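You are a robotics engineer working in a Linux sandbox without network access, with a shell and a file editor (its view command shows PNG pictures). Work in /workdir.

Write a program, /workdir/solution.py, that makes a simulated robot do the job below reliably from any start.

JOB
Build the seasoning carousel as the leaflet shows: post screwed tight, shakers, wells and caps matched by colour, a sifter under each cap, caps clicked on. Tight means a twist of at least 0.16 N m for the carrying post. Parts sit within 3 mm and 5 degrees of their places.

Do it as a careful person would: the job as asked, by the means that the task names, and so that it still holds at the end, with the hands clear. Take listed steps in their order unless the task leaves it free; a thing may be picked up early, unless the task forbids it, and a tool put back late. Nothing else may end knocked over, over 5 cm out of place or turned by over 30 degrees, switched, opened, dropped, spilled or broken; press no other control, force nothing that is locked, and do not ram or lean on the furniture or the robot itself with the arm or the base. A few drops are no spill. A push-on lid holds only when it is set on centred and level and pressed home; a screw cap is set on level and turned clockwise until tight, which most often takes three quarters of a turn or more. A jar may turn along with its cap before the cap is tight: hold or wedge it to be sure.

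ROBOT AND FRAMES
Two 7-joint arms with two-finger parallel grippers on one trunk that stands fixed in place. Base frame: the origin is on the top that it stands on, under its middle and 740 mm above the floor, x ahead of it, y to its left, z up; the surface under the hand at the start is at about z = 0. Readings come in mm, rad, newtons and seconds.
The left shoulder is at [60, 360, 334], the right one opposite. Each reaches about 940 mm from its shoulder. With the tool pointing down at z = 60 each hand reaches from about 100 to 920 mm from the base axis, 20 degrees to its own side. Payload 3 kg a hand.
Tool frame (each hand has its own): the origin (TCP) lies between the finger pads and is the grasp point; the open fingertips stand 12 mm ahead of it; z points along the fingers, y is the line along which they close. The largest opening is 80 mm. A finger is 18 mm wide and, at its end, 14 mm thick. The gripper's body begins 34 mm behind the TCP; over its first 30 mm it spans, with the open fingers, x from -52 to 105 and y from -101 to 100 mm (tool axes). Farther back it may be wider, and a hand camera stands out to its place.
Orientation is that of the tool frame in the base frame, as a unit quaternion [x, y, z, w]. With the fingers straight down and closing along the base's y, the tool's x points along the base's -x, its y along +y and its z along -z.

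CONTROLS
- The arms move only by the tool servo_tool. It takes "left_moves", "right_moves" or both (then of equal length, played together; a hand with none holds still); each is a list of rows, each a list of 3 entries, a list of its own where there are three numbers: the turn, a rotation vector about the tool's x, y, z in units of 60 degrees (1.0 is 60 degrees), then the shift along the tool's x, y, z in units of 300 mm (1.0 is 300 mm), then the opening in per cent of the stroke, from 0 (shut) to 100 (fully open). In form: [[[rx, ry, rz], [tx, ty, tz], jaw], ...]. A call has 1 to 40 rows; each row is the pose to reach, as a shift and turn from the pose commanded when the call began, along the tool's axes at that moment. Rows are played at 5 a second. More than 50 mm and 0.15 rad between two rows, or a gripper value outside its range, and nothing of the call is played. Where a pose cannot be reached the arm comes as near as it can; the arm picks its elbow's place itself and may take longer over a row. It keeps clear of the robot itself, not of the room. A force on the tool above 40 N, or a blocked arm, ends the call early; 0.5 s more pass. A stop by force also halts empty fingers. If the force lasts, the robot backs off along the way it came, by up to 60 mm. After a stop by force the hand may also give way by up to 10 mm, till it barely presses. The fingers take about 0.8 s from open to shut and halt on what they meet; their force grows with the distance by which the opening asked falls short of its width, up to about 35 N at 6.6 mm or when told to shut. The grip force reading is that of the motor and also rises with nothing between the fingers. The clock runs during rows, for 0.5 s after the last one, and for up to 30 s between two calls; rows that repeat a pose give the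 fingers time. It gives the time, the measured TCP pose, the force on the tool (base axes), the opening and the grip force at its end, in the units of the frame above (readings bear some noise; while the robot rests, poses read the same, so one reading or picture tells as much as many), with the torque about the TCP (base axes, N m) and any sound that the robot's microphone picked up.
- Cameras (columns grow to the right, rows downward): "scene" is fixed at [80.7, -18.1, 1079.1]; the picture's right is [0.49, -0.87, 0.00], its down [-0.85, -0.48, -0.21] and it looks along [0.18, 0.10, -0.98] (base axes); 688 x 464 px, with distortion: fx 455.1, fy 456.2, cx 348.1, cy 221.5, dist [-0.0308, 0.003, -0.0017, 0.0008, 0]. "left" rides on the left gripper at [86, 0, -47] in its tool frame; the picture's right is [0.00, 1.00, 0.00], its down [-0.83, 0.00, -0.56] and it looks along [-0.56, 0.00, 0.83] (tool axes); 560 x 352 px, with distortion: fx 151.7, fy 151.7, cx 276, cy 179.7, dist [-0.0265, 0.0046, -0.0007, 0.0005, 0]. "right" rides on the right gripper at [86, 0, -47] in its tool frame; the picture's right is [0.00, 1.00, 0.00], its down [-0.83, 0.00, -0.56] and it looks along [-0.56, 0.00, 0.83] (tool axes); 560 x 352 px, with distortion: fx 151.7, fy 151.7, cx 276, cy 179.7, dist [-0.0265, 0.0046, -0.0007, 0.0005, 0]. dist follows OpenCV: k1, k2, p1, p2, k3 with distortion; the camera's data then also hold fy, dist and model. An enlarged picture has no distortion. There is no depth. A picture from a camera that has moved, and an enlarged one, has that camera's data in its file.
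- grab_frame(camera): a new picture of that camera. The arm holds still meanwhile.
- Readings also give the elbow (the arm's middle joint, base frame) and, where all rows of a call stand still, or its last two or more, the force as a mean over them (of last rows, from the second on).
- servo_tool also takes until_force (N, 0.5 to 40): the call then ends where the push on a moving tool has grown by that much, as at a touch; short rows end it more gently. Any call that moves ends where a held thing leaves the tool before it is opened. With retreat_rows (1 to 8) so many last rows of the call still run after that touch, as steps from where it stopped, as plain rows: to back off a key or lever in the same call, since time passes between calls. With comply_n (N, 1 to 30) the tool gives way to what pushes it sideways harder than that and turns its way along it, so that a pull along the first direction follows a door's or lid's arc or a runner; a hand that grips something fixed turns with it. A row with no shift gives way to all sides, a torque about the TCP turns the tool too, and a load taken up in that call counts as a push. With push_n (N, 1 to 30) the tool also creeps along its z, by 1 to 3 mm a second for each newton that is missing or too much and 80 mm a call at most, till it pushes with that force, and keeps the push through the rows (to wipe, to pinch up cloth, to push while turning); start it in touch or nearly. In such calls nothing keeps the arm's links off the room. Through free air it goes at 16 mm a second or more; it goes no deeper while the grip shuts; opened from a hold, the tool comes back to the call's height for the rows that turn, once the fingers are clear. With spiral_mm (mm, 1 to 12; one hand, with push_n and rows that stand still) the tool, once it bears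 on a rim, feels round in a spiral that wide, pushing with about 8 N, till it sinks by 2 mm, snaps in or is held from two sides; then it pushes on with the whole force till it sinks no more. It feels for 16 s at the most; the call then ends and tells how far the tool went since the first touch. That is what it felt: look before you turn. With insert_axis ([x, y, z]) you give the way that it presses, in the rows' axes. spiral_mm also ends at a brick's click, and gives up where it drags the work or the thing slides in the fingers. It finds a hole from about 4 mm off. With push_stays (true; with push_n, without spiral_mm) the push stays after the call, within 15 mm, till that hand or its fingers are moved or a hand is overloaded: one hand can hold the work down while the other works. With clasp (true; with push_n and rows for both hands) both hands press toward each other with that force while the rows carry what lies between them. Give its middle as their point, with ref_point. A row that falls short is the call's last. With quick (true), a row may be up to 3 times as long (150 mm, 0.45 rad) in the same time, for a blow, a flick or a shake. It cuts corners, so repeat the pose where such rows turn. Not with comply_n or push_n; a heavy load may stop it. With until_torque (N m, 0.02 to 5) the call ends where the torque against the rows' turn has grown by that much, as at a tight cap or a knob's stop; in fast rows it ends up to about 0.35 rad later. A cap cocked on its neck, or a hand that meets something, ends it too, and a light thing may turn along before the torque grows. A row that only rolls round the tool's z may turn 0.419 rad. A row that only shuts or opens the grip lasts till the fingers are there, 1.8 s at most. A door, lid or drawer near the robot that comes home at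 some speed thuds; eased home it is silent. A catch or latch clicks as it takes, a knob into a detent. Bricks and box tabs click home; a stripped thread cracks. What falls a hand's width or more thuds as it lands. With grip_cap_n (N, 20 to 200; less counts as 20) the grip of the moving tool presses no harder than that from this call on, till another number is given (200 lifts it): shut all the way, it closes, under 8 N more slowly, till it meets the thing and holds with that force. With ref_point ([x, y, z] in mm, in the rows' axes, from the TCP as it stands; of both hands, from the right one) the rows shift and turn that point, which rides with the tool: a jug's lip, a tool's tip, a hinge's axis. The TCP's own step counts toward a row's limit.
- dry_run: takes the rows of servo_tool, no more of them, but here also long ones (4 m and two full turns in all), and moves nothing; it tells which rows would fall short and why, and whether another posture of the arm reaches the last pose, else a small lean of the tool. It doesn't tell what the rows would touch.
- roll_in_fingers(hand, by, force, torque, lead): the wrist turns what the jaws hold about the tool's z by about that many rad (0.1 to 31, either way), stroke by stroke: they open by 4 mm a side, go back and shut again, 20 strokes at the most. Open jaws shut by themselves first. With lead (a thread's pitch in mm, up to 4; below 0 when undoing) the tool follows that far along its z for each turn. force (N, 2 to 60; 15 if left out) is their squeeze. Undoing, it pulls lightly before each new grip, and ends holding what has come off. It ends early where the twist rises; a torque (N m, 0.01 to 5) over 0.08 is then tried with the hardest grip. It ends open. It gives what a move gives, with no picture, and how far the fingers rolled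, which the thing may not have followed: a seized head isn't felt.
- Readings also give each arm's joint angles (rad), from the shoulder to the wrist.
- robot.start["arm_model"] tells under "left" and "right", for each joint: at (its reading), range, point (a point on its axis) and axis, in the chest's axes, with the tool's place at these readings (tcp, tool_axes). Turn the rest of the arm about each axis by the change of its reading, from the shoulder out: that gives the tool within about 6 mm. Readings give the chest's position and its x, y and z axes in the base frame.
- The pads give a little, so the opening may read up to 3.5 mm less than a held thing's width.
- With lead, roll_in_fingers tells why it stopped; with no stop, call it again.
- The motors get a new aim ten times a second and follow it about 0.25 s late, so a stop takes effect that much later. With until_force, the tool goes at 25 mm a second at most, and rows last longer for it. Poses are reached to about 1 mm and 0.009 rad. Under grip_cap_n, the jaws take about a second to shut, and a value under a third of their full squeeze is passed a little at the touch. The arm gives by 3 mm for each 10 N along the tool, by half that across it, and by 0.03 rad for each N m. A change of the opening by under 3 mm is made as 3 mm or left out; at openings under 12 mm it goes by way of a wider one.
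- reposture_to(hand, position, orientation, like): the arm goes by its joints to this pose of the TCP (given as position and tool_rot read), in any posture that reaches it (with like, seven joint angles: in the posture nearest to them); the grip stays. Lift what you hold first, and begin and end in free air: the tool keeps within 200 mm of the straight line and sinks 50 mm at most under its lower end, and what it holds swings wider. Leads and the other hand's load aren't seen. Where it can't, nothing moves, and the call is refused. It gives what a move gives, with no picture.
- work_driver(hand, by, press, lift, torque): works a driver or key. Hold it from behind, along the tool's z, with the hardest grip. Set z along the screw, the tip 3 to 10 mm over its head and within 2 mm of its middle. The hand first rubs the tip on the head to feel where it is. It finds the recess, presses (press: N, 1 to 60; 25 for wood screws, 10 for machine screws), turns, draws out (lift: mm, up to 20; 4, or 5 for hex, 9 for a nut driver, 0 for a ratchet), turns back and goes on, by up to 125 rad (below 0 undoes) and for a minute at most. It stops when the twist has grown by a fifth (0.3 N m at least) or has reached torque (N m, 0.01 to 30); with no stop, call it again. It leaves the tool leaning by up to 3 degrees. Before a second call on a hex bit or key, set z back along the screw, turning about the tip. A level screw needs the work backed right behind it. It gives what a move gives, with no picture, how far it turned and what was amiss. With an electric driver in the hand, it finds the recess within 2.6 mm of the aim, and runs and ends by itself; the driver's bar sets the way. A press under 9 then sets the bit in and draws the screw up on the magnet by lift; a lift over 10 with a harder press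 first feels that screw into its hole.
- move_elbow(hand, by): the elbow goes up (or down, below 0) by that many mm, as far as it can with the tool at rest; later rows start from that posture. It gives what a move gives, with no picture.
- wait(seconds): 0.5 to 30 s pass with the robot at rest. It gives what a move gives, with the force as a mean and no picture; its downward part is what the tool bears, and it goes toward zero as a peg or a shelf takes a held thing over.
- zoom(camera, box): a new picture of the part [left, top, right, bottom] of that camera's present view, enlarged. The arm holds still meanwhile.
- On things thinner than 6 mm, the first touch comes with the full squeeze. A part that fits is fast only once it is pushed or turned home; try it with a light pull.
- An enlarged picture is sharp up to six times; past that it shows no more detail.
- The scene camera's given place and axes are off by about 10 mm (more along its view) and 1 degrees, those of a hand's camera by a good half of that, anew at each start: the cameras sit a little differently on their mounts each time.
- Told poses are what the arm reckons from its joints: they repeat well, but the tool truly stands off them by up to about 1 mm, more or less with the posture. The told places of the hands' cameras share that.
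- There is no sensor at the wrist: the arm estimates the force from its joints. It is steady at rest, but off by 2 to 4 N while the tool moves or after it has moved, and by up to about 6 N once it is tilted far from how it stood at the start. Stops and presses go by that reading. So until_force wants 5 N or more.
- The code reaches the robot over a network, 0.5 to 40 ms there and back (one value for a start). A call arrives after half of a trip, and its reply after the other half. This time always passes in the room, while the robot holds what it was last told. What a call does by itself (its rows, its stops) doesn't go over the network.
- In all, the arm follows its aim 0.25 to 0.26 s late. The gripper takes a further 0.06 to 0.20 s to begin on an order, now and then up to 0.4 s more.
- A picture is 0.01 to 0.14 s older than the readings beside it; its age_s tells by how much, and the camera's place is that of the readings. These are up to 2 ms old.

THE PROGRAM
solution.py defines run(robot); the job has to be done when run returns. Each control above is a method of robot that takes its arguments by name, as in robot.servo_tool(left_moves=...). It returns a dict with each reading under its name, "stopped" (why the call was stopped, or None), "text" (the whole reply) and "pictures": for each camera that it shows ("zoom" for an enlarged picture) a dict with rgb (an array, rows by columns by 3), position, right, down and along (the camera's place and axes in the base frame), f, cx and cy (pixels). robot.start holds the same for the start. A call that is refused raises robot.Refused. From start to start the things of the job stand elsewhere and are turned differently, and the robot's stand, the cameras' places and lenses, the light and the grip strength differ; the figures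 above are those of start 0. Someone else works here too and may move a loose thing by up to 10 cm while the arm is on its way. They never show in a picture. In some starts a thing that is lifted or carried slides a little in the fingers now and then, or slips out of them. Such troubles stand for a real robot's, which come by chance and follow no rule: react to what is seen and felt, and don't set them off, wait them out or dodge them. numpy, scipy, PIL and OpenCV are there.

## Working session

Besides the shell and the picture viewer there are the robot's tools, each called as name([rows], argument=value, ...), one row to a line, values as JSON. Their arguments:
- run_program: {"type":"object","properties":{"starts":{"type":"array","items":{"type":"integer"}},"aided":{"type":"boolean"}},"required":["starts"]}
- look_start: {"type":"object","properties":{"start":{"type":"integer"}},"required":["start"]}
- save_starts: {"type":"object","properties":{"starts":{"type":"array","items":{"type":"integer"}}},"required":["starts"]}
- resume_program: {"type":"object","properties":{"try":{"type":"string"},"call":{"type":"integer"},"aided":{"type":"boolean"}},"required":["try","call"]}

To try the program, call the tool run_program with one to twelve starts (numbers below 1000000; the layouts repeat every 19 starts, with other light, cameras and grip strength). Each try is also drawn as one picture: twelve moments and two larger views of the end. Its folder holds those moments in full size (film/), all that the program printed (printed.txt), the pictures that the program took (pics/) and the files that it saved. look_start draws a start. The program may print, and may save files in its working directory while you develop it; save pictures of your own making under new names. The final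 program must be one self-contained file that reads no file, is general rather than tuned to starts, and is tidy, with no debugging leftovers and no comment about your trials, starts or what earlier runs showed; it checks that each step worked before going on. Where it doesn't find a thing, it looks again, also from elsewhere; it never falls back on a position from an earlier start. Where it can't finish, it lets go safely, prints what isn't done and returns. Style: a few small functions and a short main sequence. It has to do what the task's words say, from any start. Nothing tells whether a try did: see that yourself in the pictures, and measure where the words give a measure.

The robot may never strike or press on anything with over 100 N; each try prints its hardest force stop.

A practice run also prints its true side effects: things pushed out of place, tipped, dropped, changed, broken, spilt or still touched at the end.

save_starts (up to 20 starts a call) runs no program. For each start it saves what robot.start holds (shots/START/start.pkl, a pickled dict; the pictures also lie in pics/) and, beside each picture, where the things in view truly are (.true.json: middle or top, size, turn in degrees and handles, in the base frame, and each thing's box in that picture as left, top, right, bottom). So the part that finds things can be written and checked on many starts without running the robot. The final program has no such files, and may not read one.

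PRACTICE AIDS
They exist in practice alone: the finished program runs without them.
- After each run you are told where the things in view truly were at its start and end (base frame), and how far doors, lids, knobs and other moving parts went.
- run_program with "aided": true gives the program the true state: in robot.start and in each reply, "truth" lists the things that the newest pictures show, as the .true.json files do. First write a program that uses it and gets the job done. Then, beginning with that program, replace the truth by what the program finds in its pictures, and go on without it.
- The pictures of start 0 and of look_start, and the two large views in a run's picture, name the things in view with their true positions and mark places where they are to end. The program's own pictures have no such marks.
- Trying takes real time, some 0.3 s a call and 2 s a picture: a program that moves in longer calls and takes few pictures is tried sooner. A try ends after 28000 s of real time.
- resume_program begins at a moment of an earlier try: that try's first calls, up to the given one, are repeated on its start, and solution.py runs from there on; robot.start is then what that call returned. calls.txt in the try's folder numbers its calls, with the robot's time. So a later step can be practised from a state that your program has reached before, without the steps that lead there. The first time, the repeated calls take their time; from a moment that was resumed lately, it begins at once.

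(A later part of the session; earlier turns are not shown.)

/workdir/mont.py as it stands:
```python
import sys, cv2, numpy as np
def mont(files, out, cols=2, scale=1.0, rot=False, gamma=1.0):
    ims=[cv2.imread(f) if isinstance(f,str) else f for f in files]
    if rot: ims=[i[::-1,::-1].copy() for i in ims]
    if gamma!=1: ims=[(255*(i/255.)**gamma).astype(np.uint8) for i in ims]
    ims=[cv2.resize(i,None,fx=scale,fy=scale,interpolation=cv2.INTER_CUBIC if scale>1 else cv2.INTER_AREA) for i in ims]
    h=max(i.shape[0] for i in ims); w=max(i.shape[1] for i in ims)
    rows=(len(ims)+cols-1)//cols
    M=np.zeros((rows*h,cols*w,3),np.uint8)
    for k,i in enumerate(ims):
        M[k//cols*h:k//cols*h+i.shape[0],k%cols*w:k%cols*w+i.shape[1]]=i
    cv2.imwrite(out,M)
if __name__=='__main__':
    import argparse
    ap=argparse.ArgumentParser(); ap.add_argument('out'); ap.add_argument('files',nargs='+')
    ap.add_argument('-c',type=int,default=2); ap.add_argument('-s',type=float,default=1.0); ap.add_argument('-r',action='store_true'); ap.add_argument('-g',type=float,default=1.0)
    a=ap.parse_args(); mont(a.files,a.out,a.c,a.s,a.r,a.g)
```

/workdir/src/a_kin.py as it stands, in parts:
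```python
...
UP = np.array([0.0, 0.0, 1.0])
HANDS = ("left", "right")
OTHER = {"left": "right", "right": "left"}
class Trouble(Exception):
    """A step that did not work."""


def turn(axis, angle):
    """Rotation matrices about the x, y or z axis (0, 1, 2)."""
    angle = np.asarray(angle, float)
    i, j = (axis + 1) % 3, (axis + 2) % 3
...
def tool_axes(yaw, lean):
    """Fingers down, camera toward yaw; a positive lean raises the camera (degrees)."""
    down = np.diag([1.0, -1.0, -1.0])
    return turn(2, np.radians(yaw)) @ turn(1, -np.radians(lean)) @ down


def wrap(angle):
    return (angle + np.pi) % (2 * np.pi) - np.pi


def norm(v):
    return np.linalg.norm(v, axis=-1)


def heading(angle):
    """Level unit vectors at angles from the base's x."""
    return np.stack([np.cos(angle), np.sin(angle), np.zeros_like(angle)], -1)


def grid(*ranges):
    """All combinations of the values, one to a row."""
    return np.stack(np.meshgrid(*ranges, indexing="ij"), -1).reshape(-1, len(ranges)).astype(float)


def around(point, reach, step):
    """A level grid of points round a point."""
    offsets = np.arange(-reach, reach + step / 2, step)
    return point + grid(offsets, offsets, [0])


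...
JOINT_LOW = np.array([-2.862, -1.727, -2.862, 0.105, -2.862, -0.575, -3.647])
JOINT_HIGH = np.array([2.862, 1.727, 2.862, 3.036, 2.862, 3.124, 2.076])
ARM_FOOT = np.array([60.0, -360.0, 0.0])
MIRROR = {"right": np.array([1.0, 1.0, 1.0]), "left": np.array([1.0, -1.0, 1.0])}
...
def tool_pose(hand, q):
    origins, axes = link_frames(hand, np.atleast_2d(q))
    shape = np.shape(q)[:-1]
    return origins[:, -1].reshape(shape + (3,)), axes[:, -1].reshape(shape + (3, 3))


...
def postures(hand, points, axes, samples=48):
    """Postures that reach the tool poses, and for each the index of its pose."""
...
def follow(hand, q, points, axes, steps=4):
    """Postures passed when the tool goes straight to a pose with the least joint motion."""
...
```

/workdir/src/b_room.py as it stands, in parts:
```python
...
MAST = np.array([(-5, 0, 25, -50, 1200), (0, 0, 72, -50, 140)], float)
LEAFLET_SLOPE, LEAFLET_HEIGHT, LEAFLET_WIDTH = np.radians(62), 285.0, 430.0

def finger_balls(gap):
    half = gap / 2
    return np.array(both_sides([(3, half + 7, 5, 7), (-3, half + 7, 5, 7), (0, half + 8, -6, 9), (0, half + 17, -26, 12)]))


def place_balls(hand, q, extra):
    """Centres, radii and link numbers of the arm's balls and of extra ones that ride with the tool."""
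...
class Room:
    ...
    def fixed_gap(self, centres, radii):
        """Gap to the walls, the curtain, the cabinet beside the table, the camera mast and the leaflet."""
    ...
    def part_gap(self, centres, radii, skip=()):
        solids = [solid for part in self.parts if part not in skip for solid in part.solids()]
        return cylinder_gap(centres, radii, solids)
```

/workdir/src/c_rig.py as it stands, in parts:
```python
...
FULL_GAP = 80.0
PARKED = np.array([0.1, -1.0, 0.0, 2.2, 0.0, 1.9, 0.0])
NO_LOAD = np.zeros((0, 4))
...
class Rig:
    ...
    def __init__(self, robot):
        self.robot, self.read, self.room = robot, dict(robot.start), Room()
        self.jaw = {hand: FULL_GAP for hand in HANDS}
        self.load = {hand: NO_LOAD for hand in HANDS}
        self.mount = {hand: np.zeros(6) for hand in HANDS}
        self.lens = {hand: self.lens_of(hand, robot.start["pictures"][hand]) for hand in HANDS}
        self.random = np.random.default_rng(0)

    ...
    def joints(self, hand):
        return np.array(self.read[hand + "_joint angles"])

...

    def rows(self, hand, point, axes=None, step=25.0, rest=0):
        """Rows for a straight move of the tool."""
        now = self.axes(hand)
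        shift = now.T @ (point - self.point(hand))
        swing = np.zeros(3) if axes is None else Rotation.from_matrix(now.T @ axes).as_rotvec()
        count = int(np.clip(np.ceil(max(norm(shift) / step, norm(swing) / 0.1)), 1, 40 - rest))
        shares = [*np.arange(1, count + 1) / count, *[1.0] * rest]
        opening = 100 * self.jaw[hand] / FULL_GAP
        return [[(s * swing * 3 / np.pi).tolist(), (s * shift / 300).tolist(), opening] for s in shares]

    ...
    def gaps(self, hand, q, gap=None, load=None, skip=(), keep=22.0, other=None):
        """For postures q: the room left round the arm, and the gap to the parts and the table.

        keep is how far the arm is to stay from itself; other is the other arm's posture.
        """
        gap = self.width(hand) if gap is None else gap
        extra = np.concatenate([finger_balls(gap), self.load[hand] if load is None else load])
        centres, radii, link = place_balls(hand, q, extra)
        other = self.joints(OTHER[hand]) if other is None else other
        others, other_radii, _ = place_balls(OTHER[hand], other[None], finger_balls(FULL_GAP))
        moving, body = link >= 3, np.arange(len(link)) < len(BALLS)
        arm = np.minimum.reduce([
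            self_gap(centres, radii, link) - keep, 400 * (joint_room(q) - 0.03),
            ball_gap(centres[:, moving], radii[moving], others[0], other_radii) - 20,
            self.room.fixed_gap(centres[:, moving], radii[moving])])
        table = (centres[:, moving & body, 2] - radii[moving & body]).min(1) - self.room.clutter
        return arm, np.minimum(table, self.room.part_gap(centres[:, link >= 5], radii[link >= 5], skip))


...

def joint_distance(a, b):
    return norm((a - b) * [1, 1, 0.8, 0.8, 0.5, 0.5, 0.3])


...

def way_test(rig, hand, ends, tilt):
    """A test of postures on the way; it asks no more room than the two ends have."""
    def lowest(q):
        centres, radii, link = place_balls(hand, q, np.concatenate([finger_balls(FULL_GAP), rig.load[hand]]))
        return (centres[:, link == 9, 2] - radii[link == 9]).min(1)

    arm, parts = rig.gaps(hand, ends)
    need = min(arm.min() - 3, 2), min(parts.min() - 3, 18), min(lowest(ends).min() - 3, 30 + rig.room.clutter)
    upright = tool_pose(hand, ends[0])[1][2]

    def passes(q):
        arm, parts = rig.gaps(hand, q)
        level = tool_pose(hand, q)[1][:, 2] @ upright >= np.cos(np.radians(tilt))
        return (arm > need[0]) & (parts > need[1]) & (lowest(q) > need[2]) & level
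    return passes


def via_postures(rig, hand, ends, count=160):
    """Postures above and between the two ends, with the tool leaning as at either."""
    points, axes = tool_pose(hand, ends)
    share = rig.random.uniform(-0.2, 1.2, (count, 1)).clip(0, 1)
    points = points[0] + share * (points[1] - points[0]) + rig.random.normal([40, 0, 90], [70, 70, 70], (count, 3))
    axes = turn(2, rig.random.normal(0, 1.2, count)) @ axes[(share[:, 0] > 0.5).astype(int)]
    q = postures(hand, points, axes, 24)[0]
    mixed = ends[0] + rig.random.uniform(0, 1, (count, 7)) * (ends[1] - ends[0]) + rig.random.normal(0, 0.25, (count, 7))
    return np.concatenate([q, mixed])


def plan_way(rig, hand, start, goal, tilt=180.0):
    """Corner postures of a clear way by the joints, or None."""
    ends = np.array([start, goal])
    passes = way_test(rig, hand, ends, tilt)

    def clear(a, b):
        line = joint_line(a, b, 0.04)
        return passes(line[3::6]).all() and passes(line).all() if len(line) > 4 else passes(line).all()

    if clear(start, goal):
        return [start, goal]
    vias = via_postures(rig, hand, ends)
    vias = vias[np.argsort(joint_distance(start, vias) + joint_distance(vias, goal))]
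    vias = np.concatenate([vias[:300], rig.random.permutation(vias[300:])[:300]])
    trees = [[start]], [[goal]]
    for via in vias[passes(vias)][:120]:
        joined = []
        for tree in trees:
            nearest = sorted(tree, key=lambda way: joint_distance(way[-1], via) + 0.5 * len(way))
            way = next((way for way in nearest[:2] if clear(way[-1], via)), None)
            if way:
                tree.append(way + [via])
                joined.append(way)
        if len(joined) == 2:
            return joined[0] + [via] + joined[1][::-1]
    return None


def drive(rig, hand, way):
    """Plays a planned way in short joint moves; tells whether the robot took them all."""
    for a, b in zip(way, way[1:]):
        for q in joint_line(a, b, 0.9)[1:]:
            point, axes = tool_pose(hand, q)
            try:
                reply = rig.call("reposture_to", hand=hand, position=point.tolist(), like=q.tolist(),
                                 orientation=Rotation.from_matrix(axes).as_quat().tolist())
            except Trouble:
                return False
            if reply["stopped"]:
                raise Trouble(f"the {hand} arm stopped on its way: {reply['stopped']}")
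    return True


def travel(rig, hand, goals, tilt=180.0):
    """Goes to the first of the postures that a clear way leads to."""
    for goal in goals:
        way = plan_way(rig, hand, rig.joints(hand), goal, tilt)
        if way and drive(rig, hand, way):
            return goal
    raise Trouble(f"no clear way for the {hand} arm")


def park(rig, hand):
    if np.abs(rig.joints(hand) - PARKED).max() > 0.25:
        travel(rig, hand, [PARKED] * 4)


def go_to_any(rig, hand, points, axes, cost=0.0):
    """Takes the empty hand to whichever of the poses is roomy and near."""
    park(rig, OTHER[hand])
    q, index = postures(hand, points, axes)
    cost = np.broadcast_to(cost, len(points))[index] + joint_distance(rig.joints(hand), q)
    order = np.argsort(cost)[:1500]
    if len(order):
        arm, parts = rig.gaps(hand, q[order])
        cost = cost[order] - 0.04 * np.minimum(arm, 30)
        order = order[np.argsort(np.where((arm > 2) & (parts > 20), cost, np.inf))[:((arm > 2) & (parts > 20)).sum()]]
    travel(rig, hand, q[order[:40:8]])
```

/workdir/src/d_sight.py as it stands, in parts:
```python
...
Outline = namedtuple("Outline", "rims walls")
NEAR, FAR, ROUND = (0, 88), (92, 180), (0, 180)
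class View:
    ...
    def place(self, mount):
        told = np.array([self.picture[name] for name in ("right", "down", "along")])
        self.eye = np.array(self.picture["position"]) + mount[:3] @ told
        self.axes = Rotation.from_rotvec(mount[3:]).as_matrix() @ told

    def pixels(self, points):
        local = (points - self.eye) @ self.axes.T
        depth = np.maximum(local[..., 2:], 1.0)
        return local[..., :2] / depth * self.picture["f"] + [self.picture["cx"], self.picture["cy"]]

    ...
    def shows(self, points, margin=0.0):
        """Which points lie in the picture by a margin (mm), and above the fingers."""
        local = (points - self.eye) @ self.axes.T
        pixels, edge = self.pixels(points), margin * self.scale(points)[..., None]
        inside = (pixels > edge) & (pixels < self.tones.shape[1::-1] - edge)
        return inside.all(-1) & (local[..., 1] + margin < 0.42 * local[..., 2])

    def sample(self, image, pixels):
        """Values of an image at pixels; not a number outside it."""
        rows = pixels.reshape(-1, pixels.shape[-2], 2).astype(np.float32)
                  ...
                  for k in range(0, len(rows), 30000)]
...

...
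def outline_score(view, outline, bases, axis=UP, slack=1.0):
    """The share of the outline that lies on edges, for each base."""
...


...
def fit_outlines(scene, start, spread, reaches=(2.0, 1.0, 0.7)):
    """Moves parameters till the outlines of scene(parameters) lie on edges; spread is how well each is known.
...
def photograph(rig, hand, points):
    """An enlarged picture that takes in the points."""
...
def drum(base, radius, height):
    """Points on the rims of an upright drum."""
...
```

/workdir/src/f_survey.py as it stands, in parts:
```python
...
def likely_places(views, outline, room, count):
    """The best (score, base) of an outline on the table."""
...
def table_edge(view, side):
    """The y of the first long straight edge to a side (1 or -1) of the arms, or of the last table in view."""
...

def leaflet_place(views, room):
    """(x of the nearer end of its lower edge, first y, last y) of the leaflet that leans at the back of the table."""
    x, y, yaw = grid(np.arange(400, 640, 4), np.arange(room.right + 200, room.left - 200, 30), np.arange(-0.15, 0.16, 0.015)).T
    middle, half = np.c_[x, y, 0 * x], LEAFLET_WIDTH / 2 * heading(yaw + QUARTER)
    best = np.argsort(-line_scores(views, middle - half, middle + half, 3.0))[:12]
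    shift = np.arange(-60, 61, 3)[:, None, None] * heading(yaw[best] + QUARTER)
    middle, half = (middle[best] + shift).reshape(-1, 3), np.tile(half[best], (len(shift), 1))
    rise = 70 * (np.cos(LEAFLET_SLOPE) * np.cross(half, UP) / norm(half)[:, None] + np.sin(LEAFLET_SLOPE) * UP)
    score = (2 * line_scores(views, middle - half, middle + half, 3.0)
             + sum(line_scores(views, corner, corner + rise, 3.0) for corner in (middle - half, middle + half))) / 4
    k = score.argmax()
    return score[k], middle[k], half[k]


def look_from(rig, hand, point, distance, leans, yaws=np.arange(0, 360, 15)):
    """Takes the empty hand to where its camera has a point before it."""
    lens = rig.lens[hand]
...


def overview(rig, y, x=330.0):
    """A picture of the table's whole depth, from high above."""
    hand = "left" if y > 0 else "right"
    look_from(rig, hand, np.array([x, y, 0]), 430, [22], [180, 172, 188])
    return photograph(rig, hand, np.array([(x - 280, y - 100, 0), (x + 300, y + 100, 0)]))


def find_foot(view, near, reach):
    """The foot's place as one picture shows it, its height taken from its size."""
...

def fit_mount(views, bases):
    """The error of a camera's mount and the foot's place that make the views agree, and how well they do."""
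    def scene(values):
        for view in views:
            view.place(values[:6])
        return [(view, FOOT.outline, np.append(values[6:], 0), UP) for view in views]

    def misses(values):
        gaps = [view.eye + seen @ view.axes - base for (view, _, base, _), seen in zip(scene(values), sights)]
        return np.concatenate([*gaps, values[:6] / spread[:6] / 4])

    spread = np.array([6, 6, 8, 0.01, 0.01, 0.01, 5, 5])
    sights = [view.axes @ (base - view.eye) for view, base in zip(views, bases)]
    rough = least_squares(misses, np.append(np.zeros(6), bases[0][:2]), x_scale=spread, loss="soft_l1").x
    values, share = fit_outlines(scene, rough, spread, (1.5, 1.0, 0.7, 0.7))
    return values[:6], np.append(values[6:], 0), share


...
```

View /workdir/tmp/a.png

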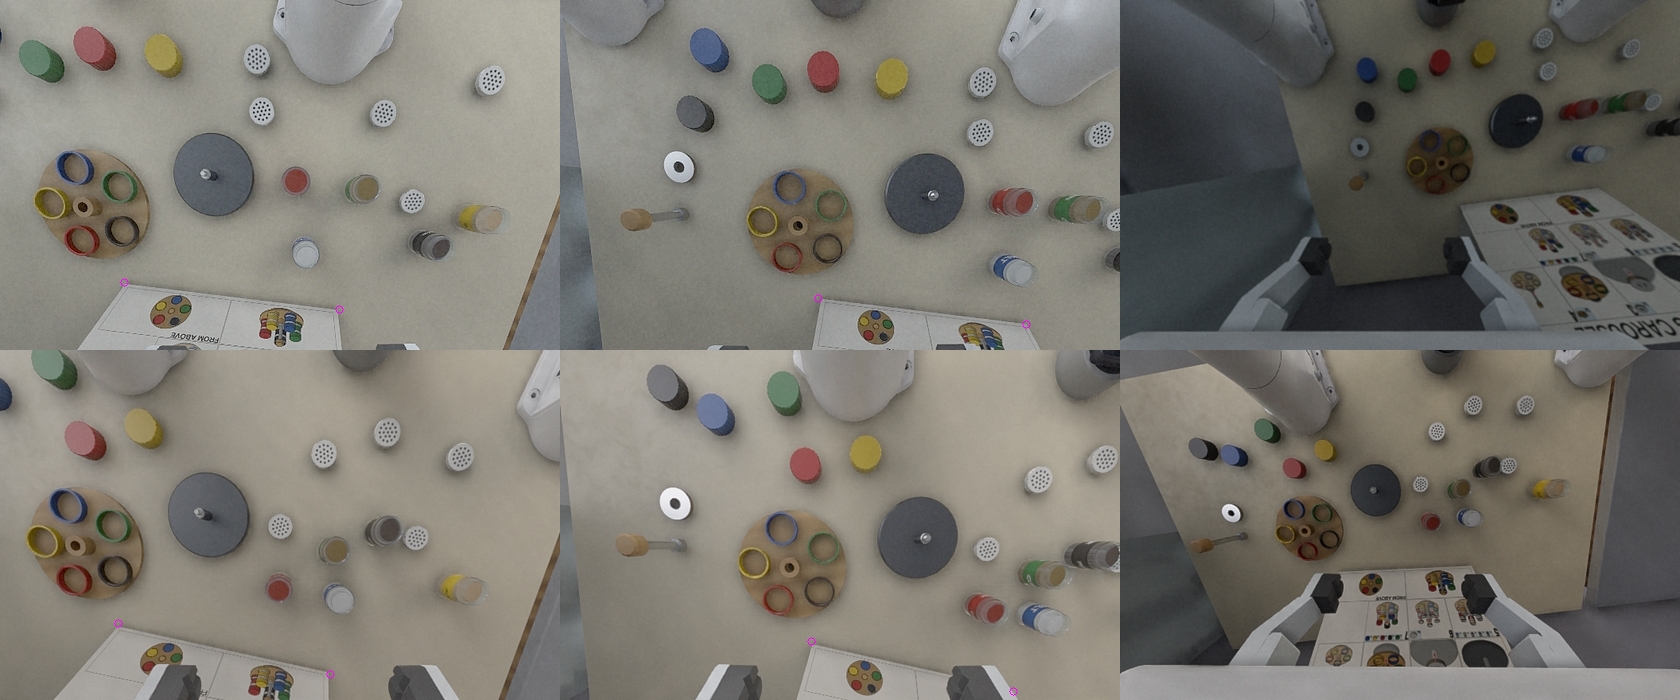

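```bash
cd /workdir && python - <<'E'
p='src/f_survey.py'; s=open(p).read()
i=s.index('def fit_mount')
s=s[:i]+'''def fit_mount(views, bases, high):
    """The error of a camera's mount and the foot's place that make the views agree, and how well they do.

    The arm errs a little differently in the high views than in the low ones.
    """
    def scene(values):
        for view in views:
            view.place(values[:6])
        return [(view, FOOT.outline, np.append(values[6:8] + up * values[8:], 0), UP) for view, up in zip(views, high)]

    def misses(values):
        gaps = [view.eye + seen @ view.axes - base for (view, _, base, _), seen in zip(scene(values), sights)]
        return np.concatenate([*gaps, (values - start) / spread / 4])

    start, spread = np.r_[np.zeros(6), bases[0][:2], 0, 0], np.array([6, 6, 8, 0.01, 0.01, 0.01, 20, 20, 0.7, 0.7])
    sights = [view.axes @ (base - view.eye) for view, base in zip(views, bases)]
    rough = least_squares(misses, start, x_scale=spread, loss="soft_l1").x
    values, share = fit_outlines(scene, rough, spread, (1.5, 1.0, 0.7, 0.7))
    return values[:6], np.append(values[6:8], 0), share


def calibrate(rig, hand, foot):
    """Finds the error of a camera's mount: the wrist rolls the camera round the foot at two heights."""
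    views, bases, high = [], [], []
    axes = tool_axes(np.arange(0, 360, 30), 0)
    for up, offset in enumerate([(0, 0, 150), (50, 0, 290)]):
        go_to_any(rig, hand, np.tile(foot.base + offset, (len(axes), 1)), axes, spare=20)
        for roll in np.linspace(JOINT_LOW[6] + 0.5, JOINT_HIGH[6] - 0.5, 4)[::-1 if up else 1]:
            try:
                travel(rig, hand, [np.append(rig.joints(hand)[:6], roll)])
            except Trouble:
                continue
            view = photograph(rig, hand, drum(foot.base, 100, 30))
            base, share = find_foot(view, foot.base, 36)
            if share > 0.3:
                views, bases, high = views + [view], bases + [base], high + [up]
    if len(views) < 6:
        raise Trouble(f"the {hand} camera has too few views of the foot")
    rig.mount[hand], foot.base, share = fit_mount(views, bases, high)
    if share < 0.35:
        raise Trouble(f"the {hand} camera's views of the foot do not agree")


def find_room(rig):
    """Finds the table's edges, the leaflet and the foot."""
    room, views = rig.room, []
    for y in np.array([150, -150]) + rig.random.uniform(-30, 30):
        views.append(overview(rig, y, 330, 900))
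    room.left, room.right = table_edge(views[0], 1), table_edge(views[1], -1)
    find_leaflet(views, room)
    score, base = likely_places(views, FOOT.outline, room, 3)[0]
    if score < 0.4:
        raise Trouble("the foot was not found")
    room.parts = [Part(FOOT, base, mounted=True)]


def pick_out(views, room, wanted):
    """Loose parts that the views show, up to so many of each kind; the surest are taken first."""
    places = [(score + (kind is TURNTABLE), kind, base) for kind, count in wanted.items() if count
              for score, base in likely_places(views, kind.outline, room, count + 14) if score > kind.least_score]
    found = []
    for _, kind, base in sorted(places, key=lambda place: -place[0]):
        taken = [(part.base, part.kind.radius) for part in room.mounted() + found] + ROBOT_FEET
        if (sum(part.kind is kind for part in found) < wanted[kind]
                and all(norm((base - other)[:2]) > radius + min(kind.radius - 8, 40) for other, radius in taken)):
            found.append(Part(kind, base))
    for kind in (SHAKER, CAP):
        coloured = [part for part in found if part.kind is kind]
        names = [name for name in COLOURS if not room.find(kind, name, mounted=True)]
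        for part, name in zip(coloured, deal_colours([paint_of(views, kind, part.base) for part in coloured], names)):
            part.colour = name
    return found


def survey(rig):
    """Looks over the table for all parts that are not mounted yet, again from elsewhere while any is missing."""
    room, views = rig.room, []
    wanted = {kind: kind.count - sum(part.kind is kind for part in room.mounted()) for kind in LOOSE_KINDS}
    for x, count in (330, 4), (420, 5), (250, 3):
        for y in np.linspace(room.left - 220, room.right + 220, count) + rig.random.uniform(-25, 25):
            try:
                views.append(overview(rig, y, x))
            except Trouble:
                continue
        found = pick_out(views, room, wanted)
        if len(found) == sum(wanted.values()):
            break
    find_leaflet(views, room)
    room.parts, room.clutter = room.mounted() + found, 0.0
'''
s=s.replace('''def overview(rig, y, x=330.0):
    """A picture of the table's whole depth, from high above."""''','''def overview(rig, y, x, reach=100):
    """A picture of the table's whole depth, from high above."""''')
s=s.replace("[(x - 280, y - 100, 0), (x + 300, y + 100, 0)]","[(x - 280, y - reach, 0), (x + 300, y + reach, 0)]")
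s=s.replace('''def leaflet_place(views, room):
    """(x of the nearer end of its lower edge, first y, last y) of the leaflet that leans at the back of the table."""''','''def find_leaflet(views, room):
    """Finds the leaflet that leans at the back of the table by its lower edge and its sides."""''')
s=s.replace('''    return score[k], middle[k], half[k]
''','''    if score[k] > 0.35:
        room.leaflet = middle[k, 0] - abs(half[k, 0]) - 5, middle[k, 1] - half[k, 1] - 25, middle[k, 1] + half[k, 1] + 25
''')
open(p,'w').write(s)

p='src/a_kin.py'; s=open(p).read()
s=s.replace('''    """A step that did not work."""
''','''    """A step that did not work."""


class Lost(Trouble):
    """A part is not where it was thought to be."""
''')
open(p,'w').write(s)

p='src/b_room.py'; s=open(p).read()
s=s.replace('''LEAFLET_SLOPE, LEAFLET_HEIGHT,''','''ROBOT_FEET = [(np.zeros(3), 60)] + [(ARM_FOOT * MIRROR[hand], 66) for hand in HANDS]
LEAFLET_SLOPE, LEAFLET_HEIGHT,''')
s+='''
    def mounted(self):
        return [part for part in self.parts if part.mounted]

    def find(self, kind, colour="", mounted=False):
        """The parts of a kind, and of a colour if they have one."""
        return [part for part in self.parts
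                if part.kind is kind and part.mounted == mounted and part.colour in ("", colour or part.colour)]
'''
open(p,'w').write(s)

p='src/c_rig.py'; s=open(p).read()
i=s.index('def go_to_any')
s=s[:i]+'''def go_to_any(rig, hand, points, axes, spare=2.0):
    """Takes the empty hand to whichever of the poses is roomy and near."""
    park(rig, OTHER[hand])
    q = postures(hand, points, axes)[0]
    q = q[np.argsort(joint_distance(rig.joints(hand), q))[:1500]]
    if len(q):
        arm, parts = rig.gaps(hand, q)
        cost = joint_distance(rig.joints(hand), q) - 0.04 * np.minimum(arm, 30) + 3 * (arm < spare)
        q = q[[k for k in np.argsort(cost) if arm[k] > 2 and parts[k] > 20]]
    travel(rig, hand, q[:40:8])
'''
s=s.replace('''            if reply["stopped"]:
                raise Trouble(f"the {hand} arm stopped on its way: {reply['stopped']}")
''','''            if reply["stopped"]:
                raise Trouble(f"the {hand} arm stopped on its way: {reply['stopped']}")
''')
s=s.replace('''        self.load = {hand: NO_LOAD for hand in HANDS}
''','''        self.hold = {hand: None for hand in HANDS}
''')
s=s.replace('''    def rows(self''','''    def load(self, hand):
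        return self.hold[hand].balls() if self.hold[hand] else NO_LOAD

    def rows(self''')
s=s.replace("self.load[hand] if load is None","self.load(hand) if load is None")
i=s.index('def way_test'); j=s.index('def via_postures')
s=s[:i]+'''def way_test(rig, hand, ends, tilt, load, other):
    """A test of postures on the way; it asks no more room than the two ends have."""
    def lowest(q):
        centres, radii, link = place_balls(hand, q, np.concatenate([finger_balls(FULL_GAP), load]))
        return (centres[:, link == 9, 2] - radii[link == 9]).min(1)

    arm, parts = rig.gaps(hand, ends, load=load, other=other)
    need = min(arm.min() - 3, 2), min(parts.min() - 3, 18), min(lowest(ends).min() - 3, 30 + rig.room.clutter)
    upright = tool_pose(hand, ends[0])[1][2]

    def passes(q):
        arm, parts = rig.gaps(hand, q, load=load, other=other)
        level = tool_pose(hand, q)[1][:, 2] @ upright >= np.cos(np.radians(tilt))
        return (arm > need[0]) & (parts > need[1]) & (lowest(q) > need[2]) & level
    return passes


'''+s[j:]
s=s.replace('''def plan_way(rig, hand, start, goal, tilt=180.0):
    """Corner postures of a clear way by the joints, or None."""
    ends = np.array([start, goal])
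    passes = way_test(rig, hand, ends, tilt)
''','''def plan_way(rig, hand, start, goal, load, other=None):
    """Corner postures of a clear way by the joints, or None. A load is kept upright."""
    ends = np.array([start, goal])
    passes = way_test(rig, hand, ends, MOST_TILT if len(load) else 180.0, load, other)
''')
s=s.replace("def travel(rig, hand, goals, tilt=180.0):","def travel(rig, hand, goals):").replace("plan_way(rig, hand, rig.joints(hand), goal, tilt)","plan_way(rig, hand, rig.joints(hand), goal, rig.load(hand))")
s=s.replace('''def joint_distance(a, b):''','''MOST_TILT = 20.0


def joint_distance(a, b):''')
open(p,'w').write(s)
E
cat > src/e_parts.py <<'E'


# ---------------------------------------------------------------- the parts

@dataclass(eq=False)
class Kind:
    name: str
    count: int
    solids: list              # (radius, bottom, top)
    outline: Outline
    least_score: float = 0.5  # of its outline, seen from afar
    paint: tuple = None       # (radius, height) of a ring that has its colour
    width: float = None       # where the fingers take it
    tips: float = None        # the fingertips' height on it
    lift: float = None        # how far it goes straight up and down
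    under: "Kind" = None      # what it is mounted on
    rise: float = None        # its base over the base of that
    depth: float = None       # how far it is guided on the way into its seat

    def __post_init__(self):
        self.radius, _, self.height = np.max(self.solids, 0)


FOOT = Kind("foot", 1, [(70, 0, 16), (8, 0, 68)], Outline(
    [(70, 0, *NEAR), (70, 12, 0, 135), (67, 16, *ROUND), (8, 54.5, 0, 135), (3.6, 67.5, *FAR)], [(8, 18, 54)]))
BEARING = Kind("bearing", 1, [(26, 0, 9)], Outline(
    [(26, 9, *ROUND), (8.7, 8, *ROUND), (26, 3, 0, 70), (26, 6, 0, 70)], []),
    width=52, tips=1.5, lift=62, under=FOOT, rise=16, depth=40)
TURNTABLE = Kind("turntable", 1, [(98, 0, 20), (17, 0, 30)], Outline(
    [(98, 8, *FAR), (98, 0, *NEAR), (17, 30, *ROUND), (8.5, 30, *ROUND)], []), 0.35,
    width=34, tips=11, lift=53, under=FOOT, rise=25, depth=31)
WELL = Kind("well", 5, [(27.5, 0, 20)], Outline(
    [(27.5, 8, *NEAR), (27.5, 19.6, *FAR), (24, 19.3, *NEAR), (24, 8, 100, 180)], []), paint=(26, 20))
POST = Kind("post", 1, [(12, 0, 82), (16, 82, 108)], Outline(
    [(13, 108, *ROUND), (16, 104.5, 0, 130), (16, 87, *NEAR), (12, 14, 0, 80)],
    [(16, 88, 104), (7, 18, 66), (12, 1, 13)]), 0.28,
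    width=32, tips=86, lift=30, under=TURNTABLE, rise=31, depth=12)
SHAKER = Kind("shaker", 5, [(23, 0, 56), (20.5, 56, 68)], Outline(
    [(23.2, 17.3, 0, 82), (23.2, 45.3, 0, 82), (21.5, 51.3, *FAR), (17, 55.6, *ROUND), (23, 55.6, *ROUND)],
    [(23.2, 18, 45)]), 0.36, paint=(23.2, 31),
    width=46, tips=35, lift=41, under=WELL, rise=8, depth=12)
SIFTER = Kind("sifter", 5, [(20.5, 0, 15)], Outline([(20.5, 14.3, *FAR), (20.5, 8, *NEAR)], []),
              width=41, tips=8, lift=20, under=SHAKER, rise=60, depth=8)
CAP = Kind("cap", 5, [(25, 0, 23)], Outline([(24.6, 22.3, *FAR), (24.6, 0, *NEAR)], [(24.7, 1, 22)]), paint=(16, 23),
           width=50, tips=7, lift=31, under=SIFTER, rise=-5, depth=20)
LOOSE_KINDS = (BEARING, TURNTABLE, POST, SHAKER, SIFTER, CAP)
WELL_CIRCLE = 67.0

# Colours as (log red/green, log yellow/blue).
COLOURS = {"blue": (-0.2, -0.5), "yellow": (0.15, 0.95), "red": (0.8, 0.45), "black": (0.02, 0.05), "green": (-0.33, 0.22)}


@dataclass(eq=False)
class Part:
    """base is the middle of its underside; what is mounted over a well has that well's colour."""
    kind: Kind
    base: np.ndarray
    colour: str = ""
    mounted: bool = False

    def __str__(self):
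        return f"{self.colour} {self.kind.name}".strip()

    def solids(self):
        x, y, z = self.base
        return [(x, y, radius, z + bottom, z + top) for radius, bottom, top in self.kind.solids]


@dataclass
class Hold:
    """A part in the fingers: its base at x and z of the tool, its axis tilted about the tool's y (degrees)."""
    part: Part
    x: float
    z: float
    lean: float

    def base(self):
        return np.array([self.x, 0, self.z])

    def axis(self):
        return tool_axes(0, self.lean)[2]

    def balls(self):
        rings = []
        for radius, bottom, top in self.part.kind.solids:
            ring = (radius - 9) * heading(np.linspace(0, 2 * np.pi, int(radius / 2.5) + 1)[1:])
            heights = np.linspace(bottom + 4, top - 4, int((top - bottom) / 24) + 1) if top > 24 else [top / 2]
            rings += [ring + height * UP for height in heights]
        centres = np.concatenate(rings) @ tool_axes(0, self.lean) + self.base()
        return np.c_[centres, np.full(len(centres), 10.0)]


def paint_of(views, kind, base):
    """The colour of a part's paint ring, as far as the views show it."""
    radius, height = kind.paint
    outward = heading(np.arange(24) * np.pi / 12)
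    points, tones = base + radius * outward + height * UP, []
    for view in views:
        facing = ((view.eye - points) * outward).sum(1) > 0.15 * norm(view.eye - points)
        shown = view.shows(points) & (facing | (kind is not SHAKER))
        tones.append(view.sample(view.tones, view.pixels(points)[None])[0, shown])
    tones = np.concatenate(tones)
    red, green, blue = np.median(tones[np.isfinite(tones[:, 0])], 0) if np.isfinite(tones).any() else np.zeros(3)
    return np.array([red - green, (red + green) / 2 - blue])


def deal_colours(paints, names=tuple(COLOURS)):
    """Gives each paint another of the colours, so that they fit best."""
    misfit = norm(np.reshape(paints, (-1, 1, 2)) - np.reshape([COLOURS[name] for name in names], (-1, 2))) ** 2
    return [names[k] for k in linear_sum_assignment(misfit)[1]]
E
cat > src/g_close.py <<'E'


# ---------------------------------------------------------------- looking closely

def locate(view, part, reach=12.0, rise=0.5):
    """Puts a part's base where the picture shows it, near where it was thought to be."""
    outline = part.kind.outline
    bases = around(part.base, reach, 1.5)
    bases = around(bases[outline_score(view, outline, bases, slack=1.2).argmax()], 2, 0.5)
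    base = bases[outline_score(view, outline, bases, slack=0.4).argmax()]
    base, share = fit_outlines(lambda place: [(view, outline, place, UP)], base, [3, 3, rise], (1.2, 0.8, 0.6))
    if share < 0.5 * part.kind.least_score:
        raise Lost(f"the {part} is not where it was")
    part.base = np.append(base[:2], part.base[2])
    return base, share


def look_at(rig, hand, part):
    view = photograph(rig, hand, drum(part.base, part.kind.radius + 20, part.kind.height))
    return locate(view, part)


def look_at_hold(rig, hand):
    """Measures how the part lies in the fingers."""
    hold, point, axes = rig.hold[hand], rig.point(hand), rig.axes(hand)
    outline = hold.part.kind.outline
    middle = -hold.base() @ hold.axis()

    def placed(values):
        axis = tool_axes(0, values[2])[2]
        return view, outline, point + axes @ ([values[0], 0, values[1]] - middle * axis), axes @ axis

    def best_near(values, shifts, tilts, slack):
        tried = [(score, (x, z, lean)) for lean in values[2] + tilts for pivots in [values[:2] + grid(shifts, shifts)]
                 for axis in [axes @ tool_axes(0, lean)[2]]
                 for score, (x, z) in zip(outline_score(view, outline, point + pivots @ axes.T[::2] - middle * axis, axis, slack), pivots)]
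        return np.array(max(tried)[1])

    view = photograph(rig, hand, point + (hold.balls()[:, None, :3] + 20 * np.r_[np.eye(3), -np.eye(3)]).reshape(-1, 3) @ axes.T)
    values = np.append((hold.base() + middle * hold.axis())[::2], hold.lean)
    values = best_near(values, np.arange(-12, 12.1, 1.5), np.arange(-12, 12.1, 3), 1.0)
    values = best_near(values, np.arange(-2, 2.1, 0.5), np.arange(-2, 2.1, 1), 0.4)
    values, share = fit_outlines(lambda values: [placed(values)], values, [3, 3, 3], (1.0, 0.6, 0.5))
    x, _, z = [values[0], 0, values[1]] - middle * tool_axes(0, values[2])[2]
    return Hold(hold.part, x, z, values[2]), share


def find_wells(rig, hand):
    """Finds the five wells of the mounted turntable and their colours."""
    table = rig.room.find(TURNTABLE, mounted=True)[0]
    look_from(rig, hand, table.base, 280, [22, 10, 34])
    view = photograph(rig, hand, drum(table.base, 115, 20))
    locate(view, table)
    rings = table.base + WELL_CIRCLE * heading(np.radians(np.arange(360)))
    score = outline_score(view, WELL.outline, rings).reshape(5, 72).mean(0)
    if score.max() < 0.4:
        raise Trouble("the wells were not found")
    bases = rings[score.argmax()::72]
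    colours = deal_colours([paint_of([view], WELL, base) for base in bases])
    rig.room.parts += [Part(WELL, base, colour, True) for base, colour in zip(bases, colours)]


def find_spin(view, room):
    """Finds how far the turntable has turned, and turns what is known of its load along."""
    centre = room.find(TURNTABLE, mounted=True)[0].base
    spins = np.radians(np.arange(0, 360, 1.5))
    score = np.zeros(len(spins))
    for well in room.find(WELL, mounted=True):
        top = [part for part in room.mounted() if part.colour == well.colour][-1]
        score += outline_score(view, top.kind.outline, centre + turn(2, spins) @ (top.base - centre))
    choices = np.arange(score.reshape(5, -1).sum(0).argmax(), len(spins), len(spins) // 5)

    def misfit(k):
        return sum(norm(paint_of([view], WELL, centre + turn(2, spins[k]) @ (well.base - centre)) - COLOURS[well.colour]) ** 2
                   for well in room.find(WELL, mounted=True))

    spin = spins[min(choices, key=misfit)]
    for part in room.mounted():
        if part.colour:
            part.base = centre + turn(2, spin) @ (part.base - centre)
    return wrap(spin)


def look_at_seat(rig, hand, under):
    """Measures the place of the mounted part that the next one goes on."""
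    if not under.colour:
        return look_at(rig, hand, under)
    view = photograph(rig, hand, drum(rig.room.find(TURNTABLE, mounted=True)[0].base, 100, 85))
    find_spin(view, rig.room)
    return locate(view, under, 4.5)
E
cat > src/h_plan.py <<'E'


# ---------------------------------------------------------------- planning a move

BACK_OFF = 75.0
SPARE_GAP = 10.0
BEARING_DROP = 7.0
LEAN_COST = {0: 0.0, -15: 0.2, 15: 0.2, 30: 0.3, 45: 0.7, 60: 1.4}
Move = namedtuple("Move", "cost hand lean picks places")


def planned_hold(part, lean):
    height = part.kind.tips + 12 * np.cos(np.radians(lean)) + 9 * abs(np.sin(np.radians(lean)))
    x, _, z = -height * tool_axes(0, lean)[2]
    return Hold(part, x, z, lean)


def stops(hold, base, axes):
    """The tool's points with the part at a base: there, straight over it, and backed off for a look."""
    grip = base - axes @ hold.base()
    over = grip + hold.part.kind.lift * UP
    return grip, over, over - BACK_OFF * axes[..., 2]


def glide_gaps(rig, hand, hold, q, load=NO_LOAD):
    """The least gaps along runs of postures (n by steps by 7), with the fingers open round the part."""
    gaps = rig.gaps(hand, q.reshape(-1, 7), hold.part.kind.width + SPARE_GAP, load, (hold.part,), 14.0, PARKED)
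    return np.reshape(gaps, (2, *q.shape[:2])).min(2)


def reaches(rig, hand, hold, base, most=250):
    """Postures at the look stop from which the hand can glide in to the base, and what each costs."""
    axes = tool_axes(np.arange(0, 360, 7.5), hold.lean)
    grip, over, back = stops(hold, base, axes)
    q, index = postures(hand, grip, axes, 24)
    if len(q):
        arm, parts = glide_gaps(rig, hand, hold, q[:, None])
        good = rig.random.permutation(np.flatnonzero((arm > 1) & (parts > 2)))[:most]
        q, index = q[good], index[good]
    if not len(q):
        return q, np.zeros(0)
    rise = follow(hand, q, over[index], axes[index], 2)
    away = follow(hand, rise[:, -1], back[index], axes[index], 3)
    arm, parts = glide_gaps(rig, hand, hold, np.concatenate([q[:, None], rise, away], 1))
    loaded = glide_gaps(rig, hand, hold, away, hold.balls())[1]
    end_arm, end_parts = rig.gaps(hand, away[:, -1], FULL_GAP, hold.balls(), (hold.part,), other=PARKED)
    good = (arm > 1) & (parts > 2) & (loaded > 4) & (end_arm > 1) & (end_parts > 8)
    good &= norm(tool_pose(hand, away[:, -1])[0] - back[index]) < 2
    cost = 0.06 * (25 - np.minimum(arm, end_arm)).clip(0) + 0.2 * (12 - parts).clip(0)
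    return away[good, -1], cost[good]


def pair_up(rig, hand, hold, picks, places):
    """The cheapest pick and place between which there is a way for the part; None if there is none."""
    (pick_q, pick_cost), (place_q, place_cost) = picks, places
    cost = (pick_cost + 0.1 * joint_distance(rig.joints(hand), pick_q))[:, None] + place_cost
    cost += 0.5 * joint_distance(pick_q[:, None], place_q)
    for _ in range(3 if cost.size else 0):
        i, j = np.unravel_index(cost.argmin(), cost.shape)
        if plan_way(rig, hand, pick_q[i], place_q[j], hold.balls(), PARKED):
            return Move(cost[i, j] + LEAN_COST[hold.lean], hand, hold.lean, pick_q[i], place_q[j])
        cost[np.ix_(joint_distance(pick_q[i], pick_q) < 1, joint_distance(place_q[j], place_q) < 1)] += 10
    return None


def plan_move(rig, part, goal):
    """A hand, a lean and postures that take a part to a goal in one go; None if there are none."""
    def guess(hand, lean):
        away = [norm((base - ARM_FOOT * MIRROR[hand])[:2]) for base in (part.base, goal)]
        return LEAN_COST[lean] + sum(max(abs(d - 480) - 200, 0) for d in away) / 150

    best = None
    leans = [0] if part.kind in (TURNTABLE, POST) else LEAN_COST
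    for hand, lean in sorted(itertools.product(HANDS, leans), key=lambda choice: guess(*choice)):
        if best and best.cost < guess(hand, lean) + 1.2:
            break
        hold = planned_hold(part, lean)
        picks = reaches(rig, hand, hold, part.base)
        move = len(picks[0]) and pair_up(rig, hand, hold, picks, reaches(rig, hand, hold, goal))
        if move and (not best or move.cost < best.cost):
            best = move
    return best


def free_spots(room, part, near):
    """Bare places on the table for a part, the roomy and near ones first."""
    spots = grid(np.arange(200, 480, 20), np.arange(room.right + 100, room.left - 100, 20), [0])
    balls, radii = spots[:, None] + 12 * UP, np.array([part.kind.radius])
    foot = room.find(FOOT, mounted=True)[0]
    gap = np.minimum.reduce([room.part_gap(balls, radii, (part,)), room.fixed_gap(balls, radii) - 30,
                             norm(spots - foot.base) - TURNTABLE.radius - part.kind.radius - 15])
    from_arms = np.min([norm(spots - place) for place, _ in ROBOT_FEET[1:]], 0)
    cost = norm(spots - near) / 200 + (60 - gap).clip(0) / 15 + (300 - from_arms).clip(0) / 40
    chosen = []
    for k in np.argsort(cost):
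        if gap[k] > 12 and all(norm(spots[k] - other) > 70 for other in chosen):
            chosen.append(spots[k])
    return chosen[:6]
E
cat > tmp/plan_test.py <<'E'
exec(open('dev.py').read())
class Fake:
    Refused=Exception
    def __init__(s,n): s.start=pickle.load(open(f'shots/{n}/start.pkl','rb'))
KN={'thrust bearing':BEARING,'carrying post':POST,'shaker cap':CAP,'sifter':SIFTER,'turntable':TURNTABLE}
def layout(n):
    parts={}; other={}
    for f in glob.glob(f'shots/{n}/pics/*.true.json'):
        d=json.load(open(f)); d=d if isinstance(d,list) else d.get('things',d)
        for t in d:
            c=t.get('centre') or t.get('middle')
            k=KN.get(t['name'],SHAKER if t['name'].endswith('shaker') else None)
            if k: parts[tuple(c)]=Part(k,np.array([*c[:2],0.]))
            else: other[t['name']]=t
    return list(parts.values()),other
if __name__=='__main__':
    for n in range(19):
        p,o=layout(n); print(n,len(p),{k:(v.get('centre'),v.get('yaw')) for k,v in o.items() if 'foot' in k or 'leaf' in k})
E
python tmp/plan_test.py
```

```text
0 16 {}
1 16 {}
2 16 {}
3 16 {}
4 16 {}
5 16 {}
6 16 {}
7 16 {}
8 16 {}
9 16 {}
10 16 {}
11 16 {}
12 16 {}
13 16 {}
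14 16 {}
15 16 {}
16 16 {}
17 16 {}
18 16 {}
```

```bash
cd /workdir && wc -l src/*.py && python -c "exec(open('dev.py').read()); print('ok')" && sed -n 1,90p src/c_rig.py
```

```text
  157 src/a_kin.py
  104 src/b_room.py
  197 src/c_rig.py
  169 src/d_sight.py
  110 src/e_parts.py
  178 src/f_survey.py
   90 src/g_close.py
   98 src/h_plan.py
 1103 total
ok


# ---------------------------------------------------------------- the robot

FULL_GAP = 80.0
PARKED = np.array([0.1, -1.0, 0.0, 2.2, 0.0, 1.9, 0.0])
NO_LOAD = np.zeros((0, 4))
Lens = namedtuple("Lens", "at axes focal centre size")


class Rig:
    """The robot with its last readings, its loads and its picture of the room."""

    def __init__(self, robot):
        self.robot, self.read, self.room = robot, dict(robot.start), Room()
        self.jaw = {hand: FULL_GAP for hand in HANDS}
        self.hold = {hand: None for hand in HANDS}
        self.mount = {hand: np.zeros(6) for hand in HANDS}
        self.lens = {hand: self.lens_of(hand, robot.start["pictures"][hand]) for hand in HANDS}
        self.random = np.random.default_rng(0)

    def call(self, control, **arguments):
        try:
            reply = getattr(self.robot, control)(**arguments)
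        except self.robot.Refused as refusal:
            raise Trouble(f"{control} was refused: {refusal}") from None
        self.read.update(reply)
        return reply

    def lens_of(self, hand, picture):
        axes = np.array([picture[name] for name in ("right", "down", "along")]) @ self.axes(hand)
        return Lens((picture["position"] - self.point(hand)) @ self.axes(hand), axes, picture["f"],
                    np.array([picture["cx"], picture["cy"]]), picture["rgb"].shape[1::-1])

    def joints(self, hand):
        return np.array(self.read[hand + "_joint angles"])

    def width(self, hand):
        return self.read[hand + "_width"]

    def point(self, hand):
        return np.array(self.read[hand + "_position"])

    def axes(self, hand):
        return Rotation.from_quat(self.read[hand + "_tool_rot"]).as_matrix()

    def load(self, hand):
        return self.hold[hand].balls() if self.hold[hand] else NO_LOAD

    def rows(self, hand, point, axes=None, step=25.0, rest=0):
        """Rows for a straight move of the tool."""
        now = self.axes(hand)
        shift = now.T @ (point - self.point(hand))
        swing = np.zeros(3) if axes is None else Rotation.from_matrix(now.T @ axes).as_rotvec()
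        count = int(np.clip(np.ceil(max(norm(shift) / step, norm(swing) / 0.1)), 1, 40 - rest))
        shares = [*np.arange(1, count + 1) / count, *[1.0] * rest]
        opening = 100 * self.jaw[hand] / FULL_GAP
        return [[(s * swing * 3 / np.pi).tolist(), (s * shift / 300).tolist(), opening] for s in shares]

    def glide(self, hand, point, axes=None, step=25.0, rest=0, **options):
        return self.call("servo_tool", **{hand + "_moves": self.rows(hand, point, axes, step, rest)}, **options)

    def can_glide(self, hand, point, axes=None):
        reply = self.call("dry_run", **{hand + "_moves": self.rows(hand, point, axes, 10.0)})
        return "fall short" not in reply["text"]

    def set_jaw(self, hand, gap, **options):
        self.jaw[hand] = gap
        return self.glide(hand, self.point(hand), rest=2, **options)

    def gaps(self, hand, q, gap=None, load=None, skip=(), keep=22.0, other=None):
        """For postures q: the room left round the arm, and the gap to the parts and the table.

        keep is how far the arm is to stay from itself; other is the other arm's posture.
        """
        gap = self.width(hand) if gap is None else gap
        extra = np.concatenate([finger_balls(gap), self.load(hand) if load is None else load])
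        centres, radii, link = place_balls(hand, q, extra)
        other = self.joints(OTHER[hand]) if other is None else other
        others, other_radii, _ = place_balls(OTHER[hand], other[None], finger_balls(FULL_GAP))
        moving, body = link >= 3, np.arange(len(link)) < len(BALLS)
        arm = np.minimum.reduce([
            self_gap(centres, radii, link) - keep, 400 * (joint_room(q) - 0.03),
            ball_gap(centres[:, moving], radii[moving], others[0], other_radii) - 20,
            self.room.fixed_gap(centres[:, moving], radii[moving])])
        table = (centres[:, moving & body, 2] - radii[moving & body]).min(1) - self.room.clutter
        return arm, np.minimum(table, self.room.part_gap(centres[:, link >= 5], radii[link >= 5], skip))


# ---------------------------------------------------------------- travel
```

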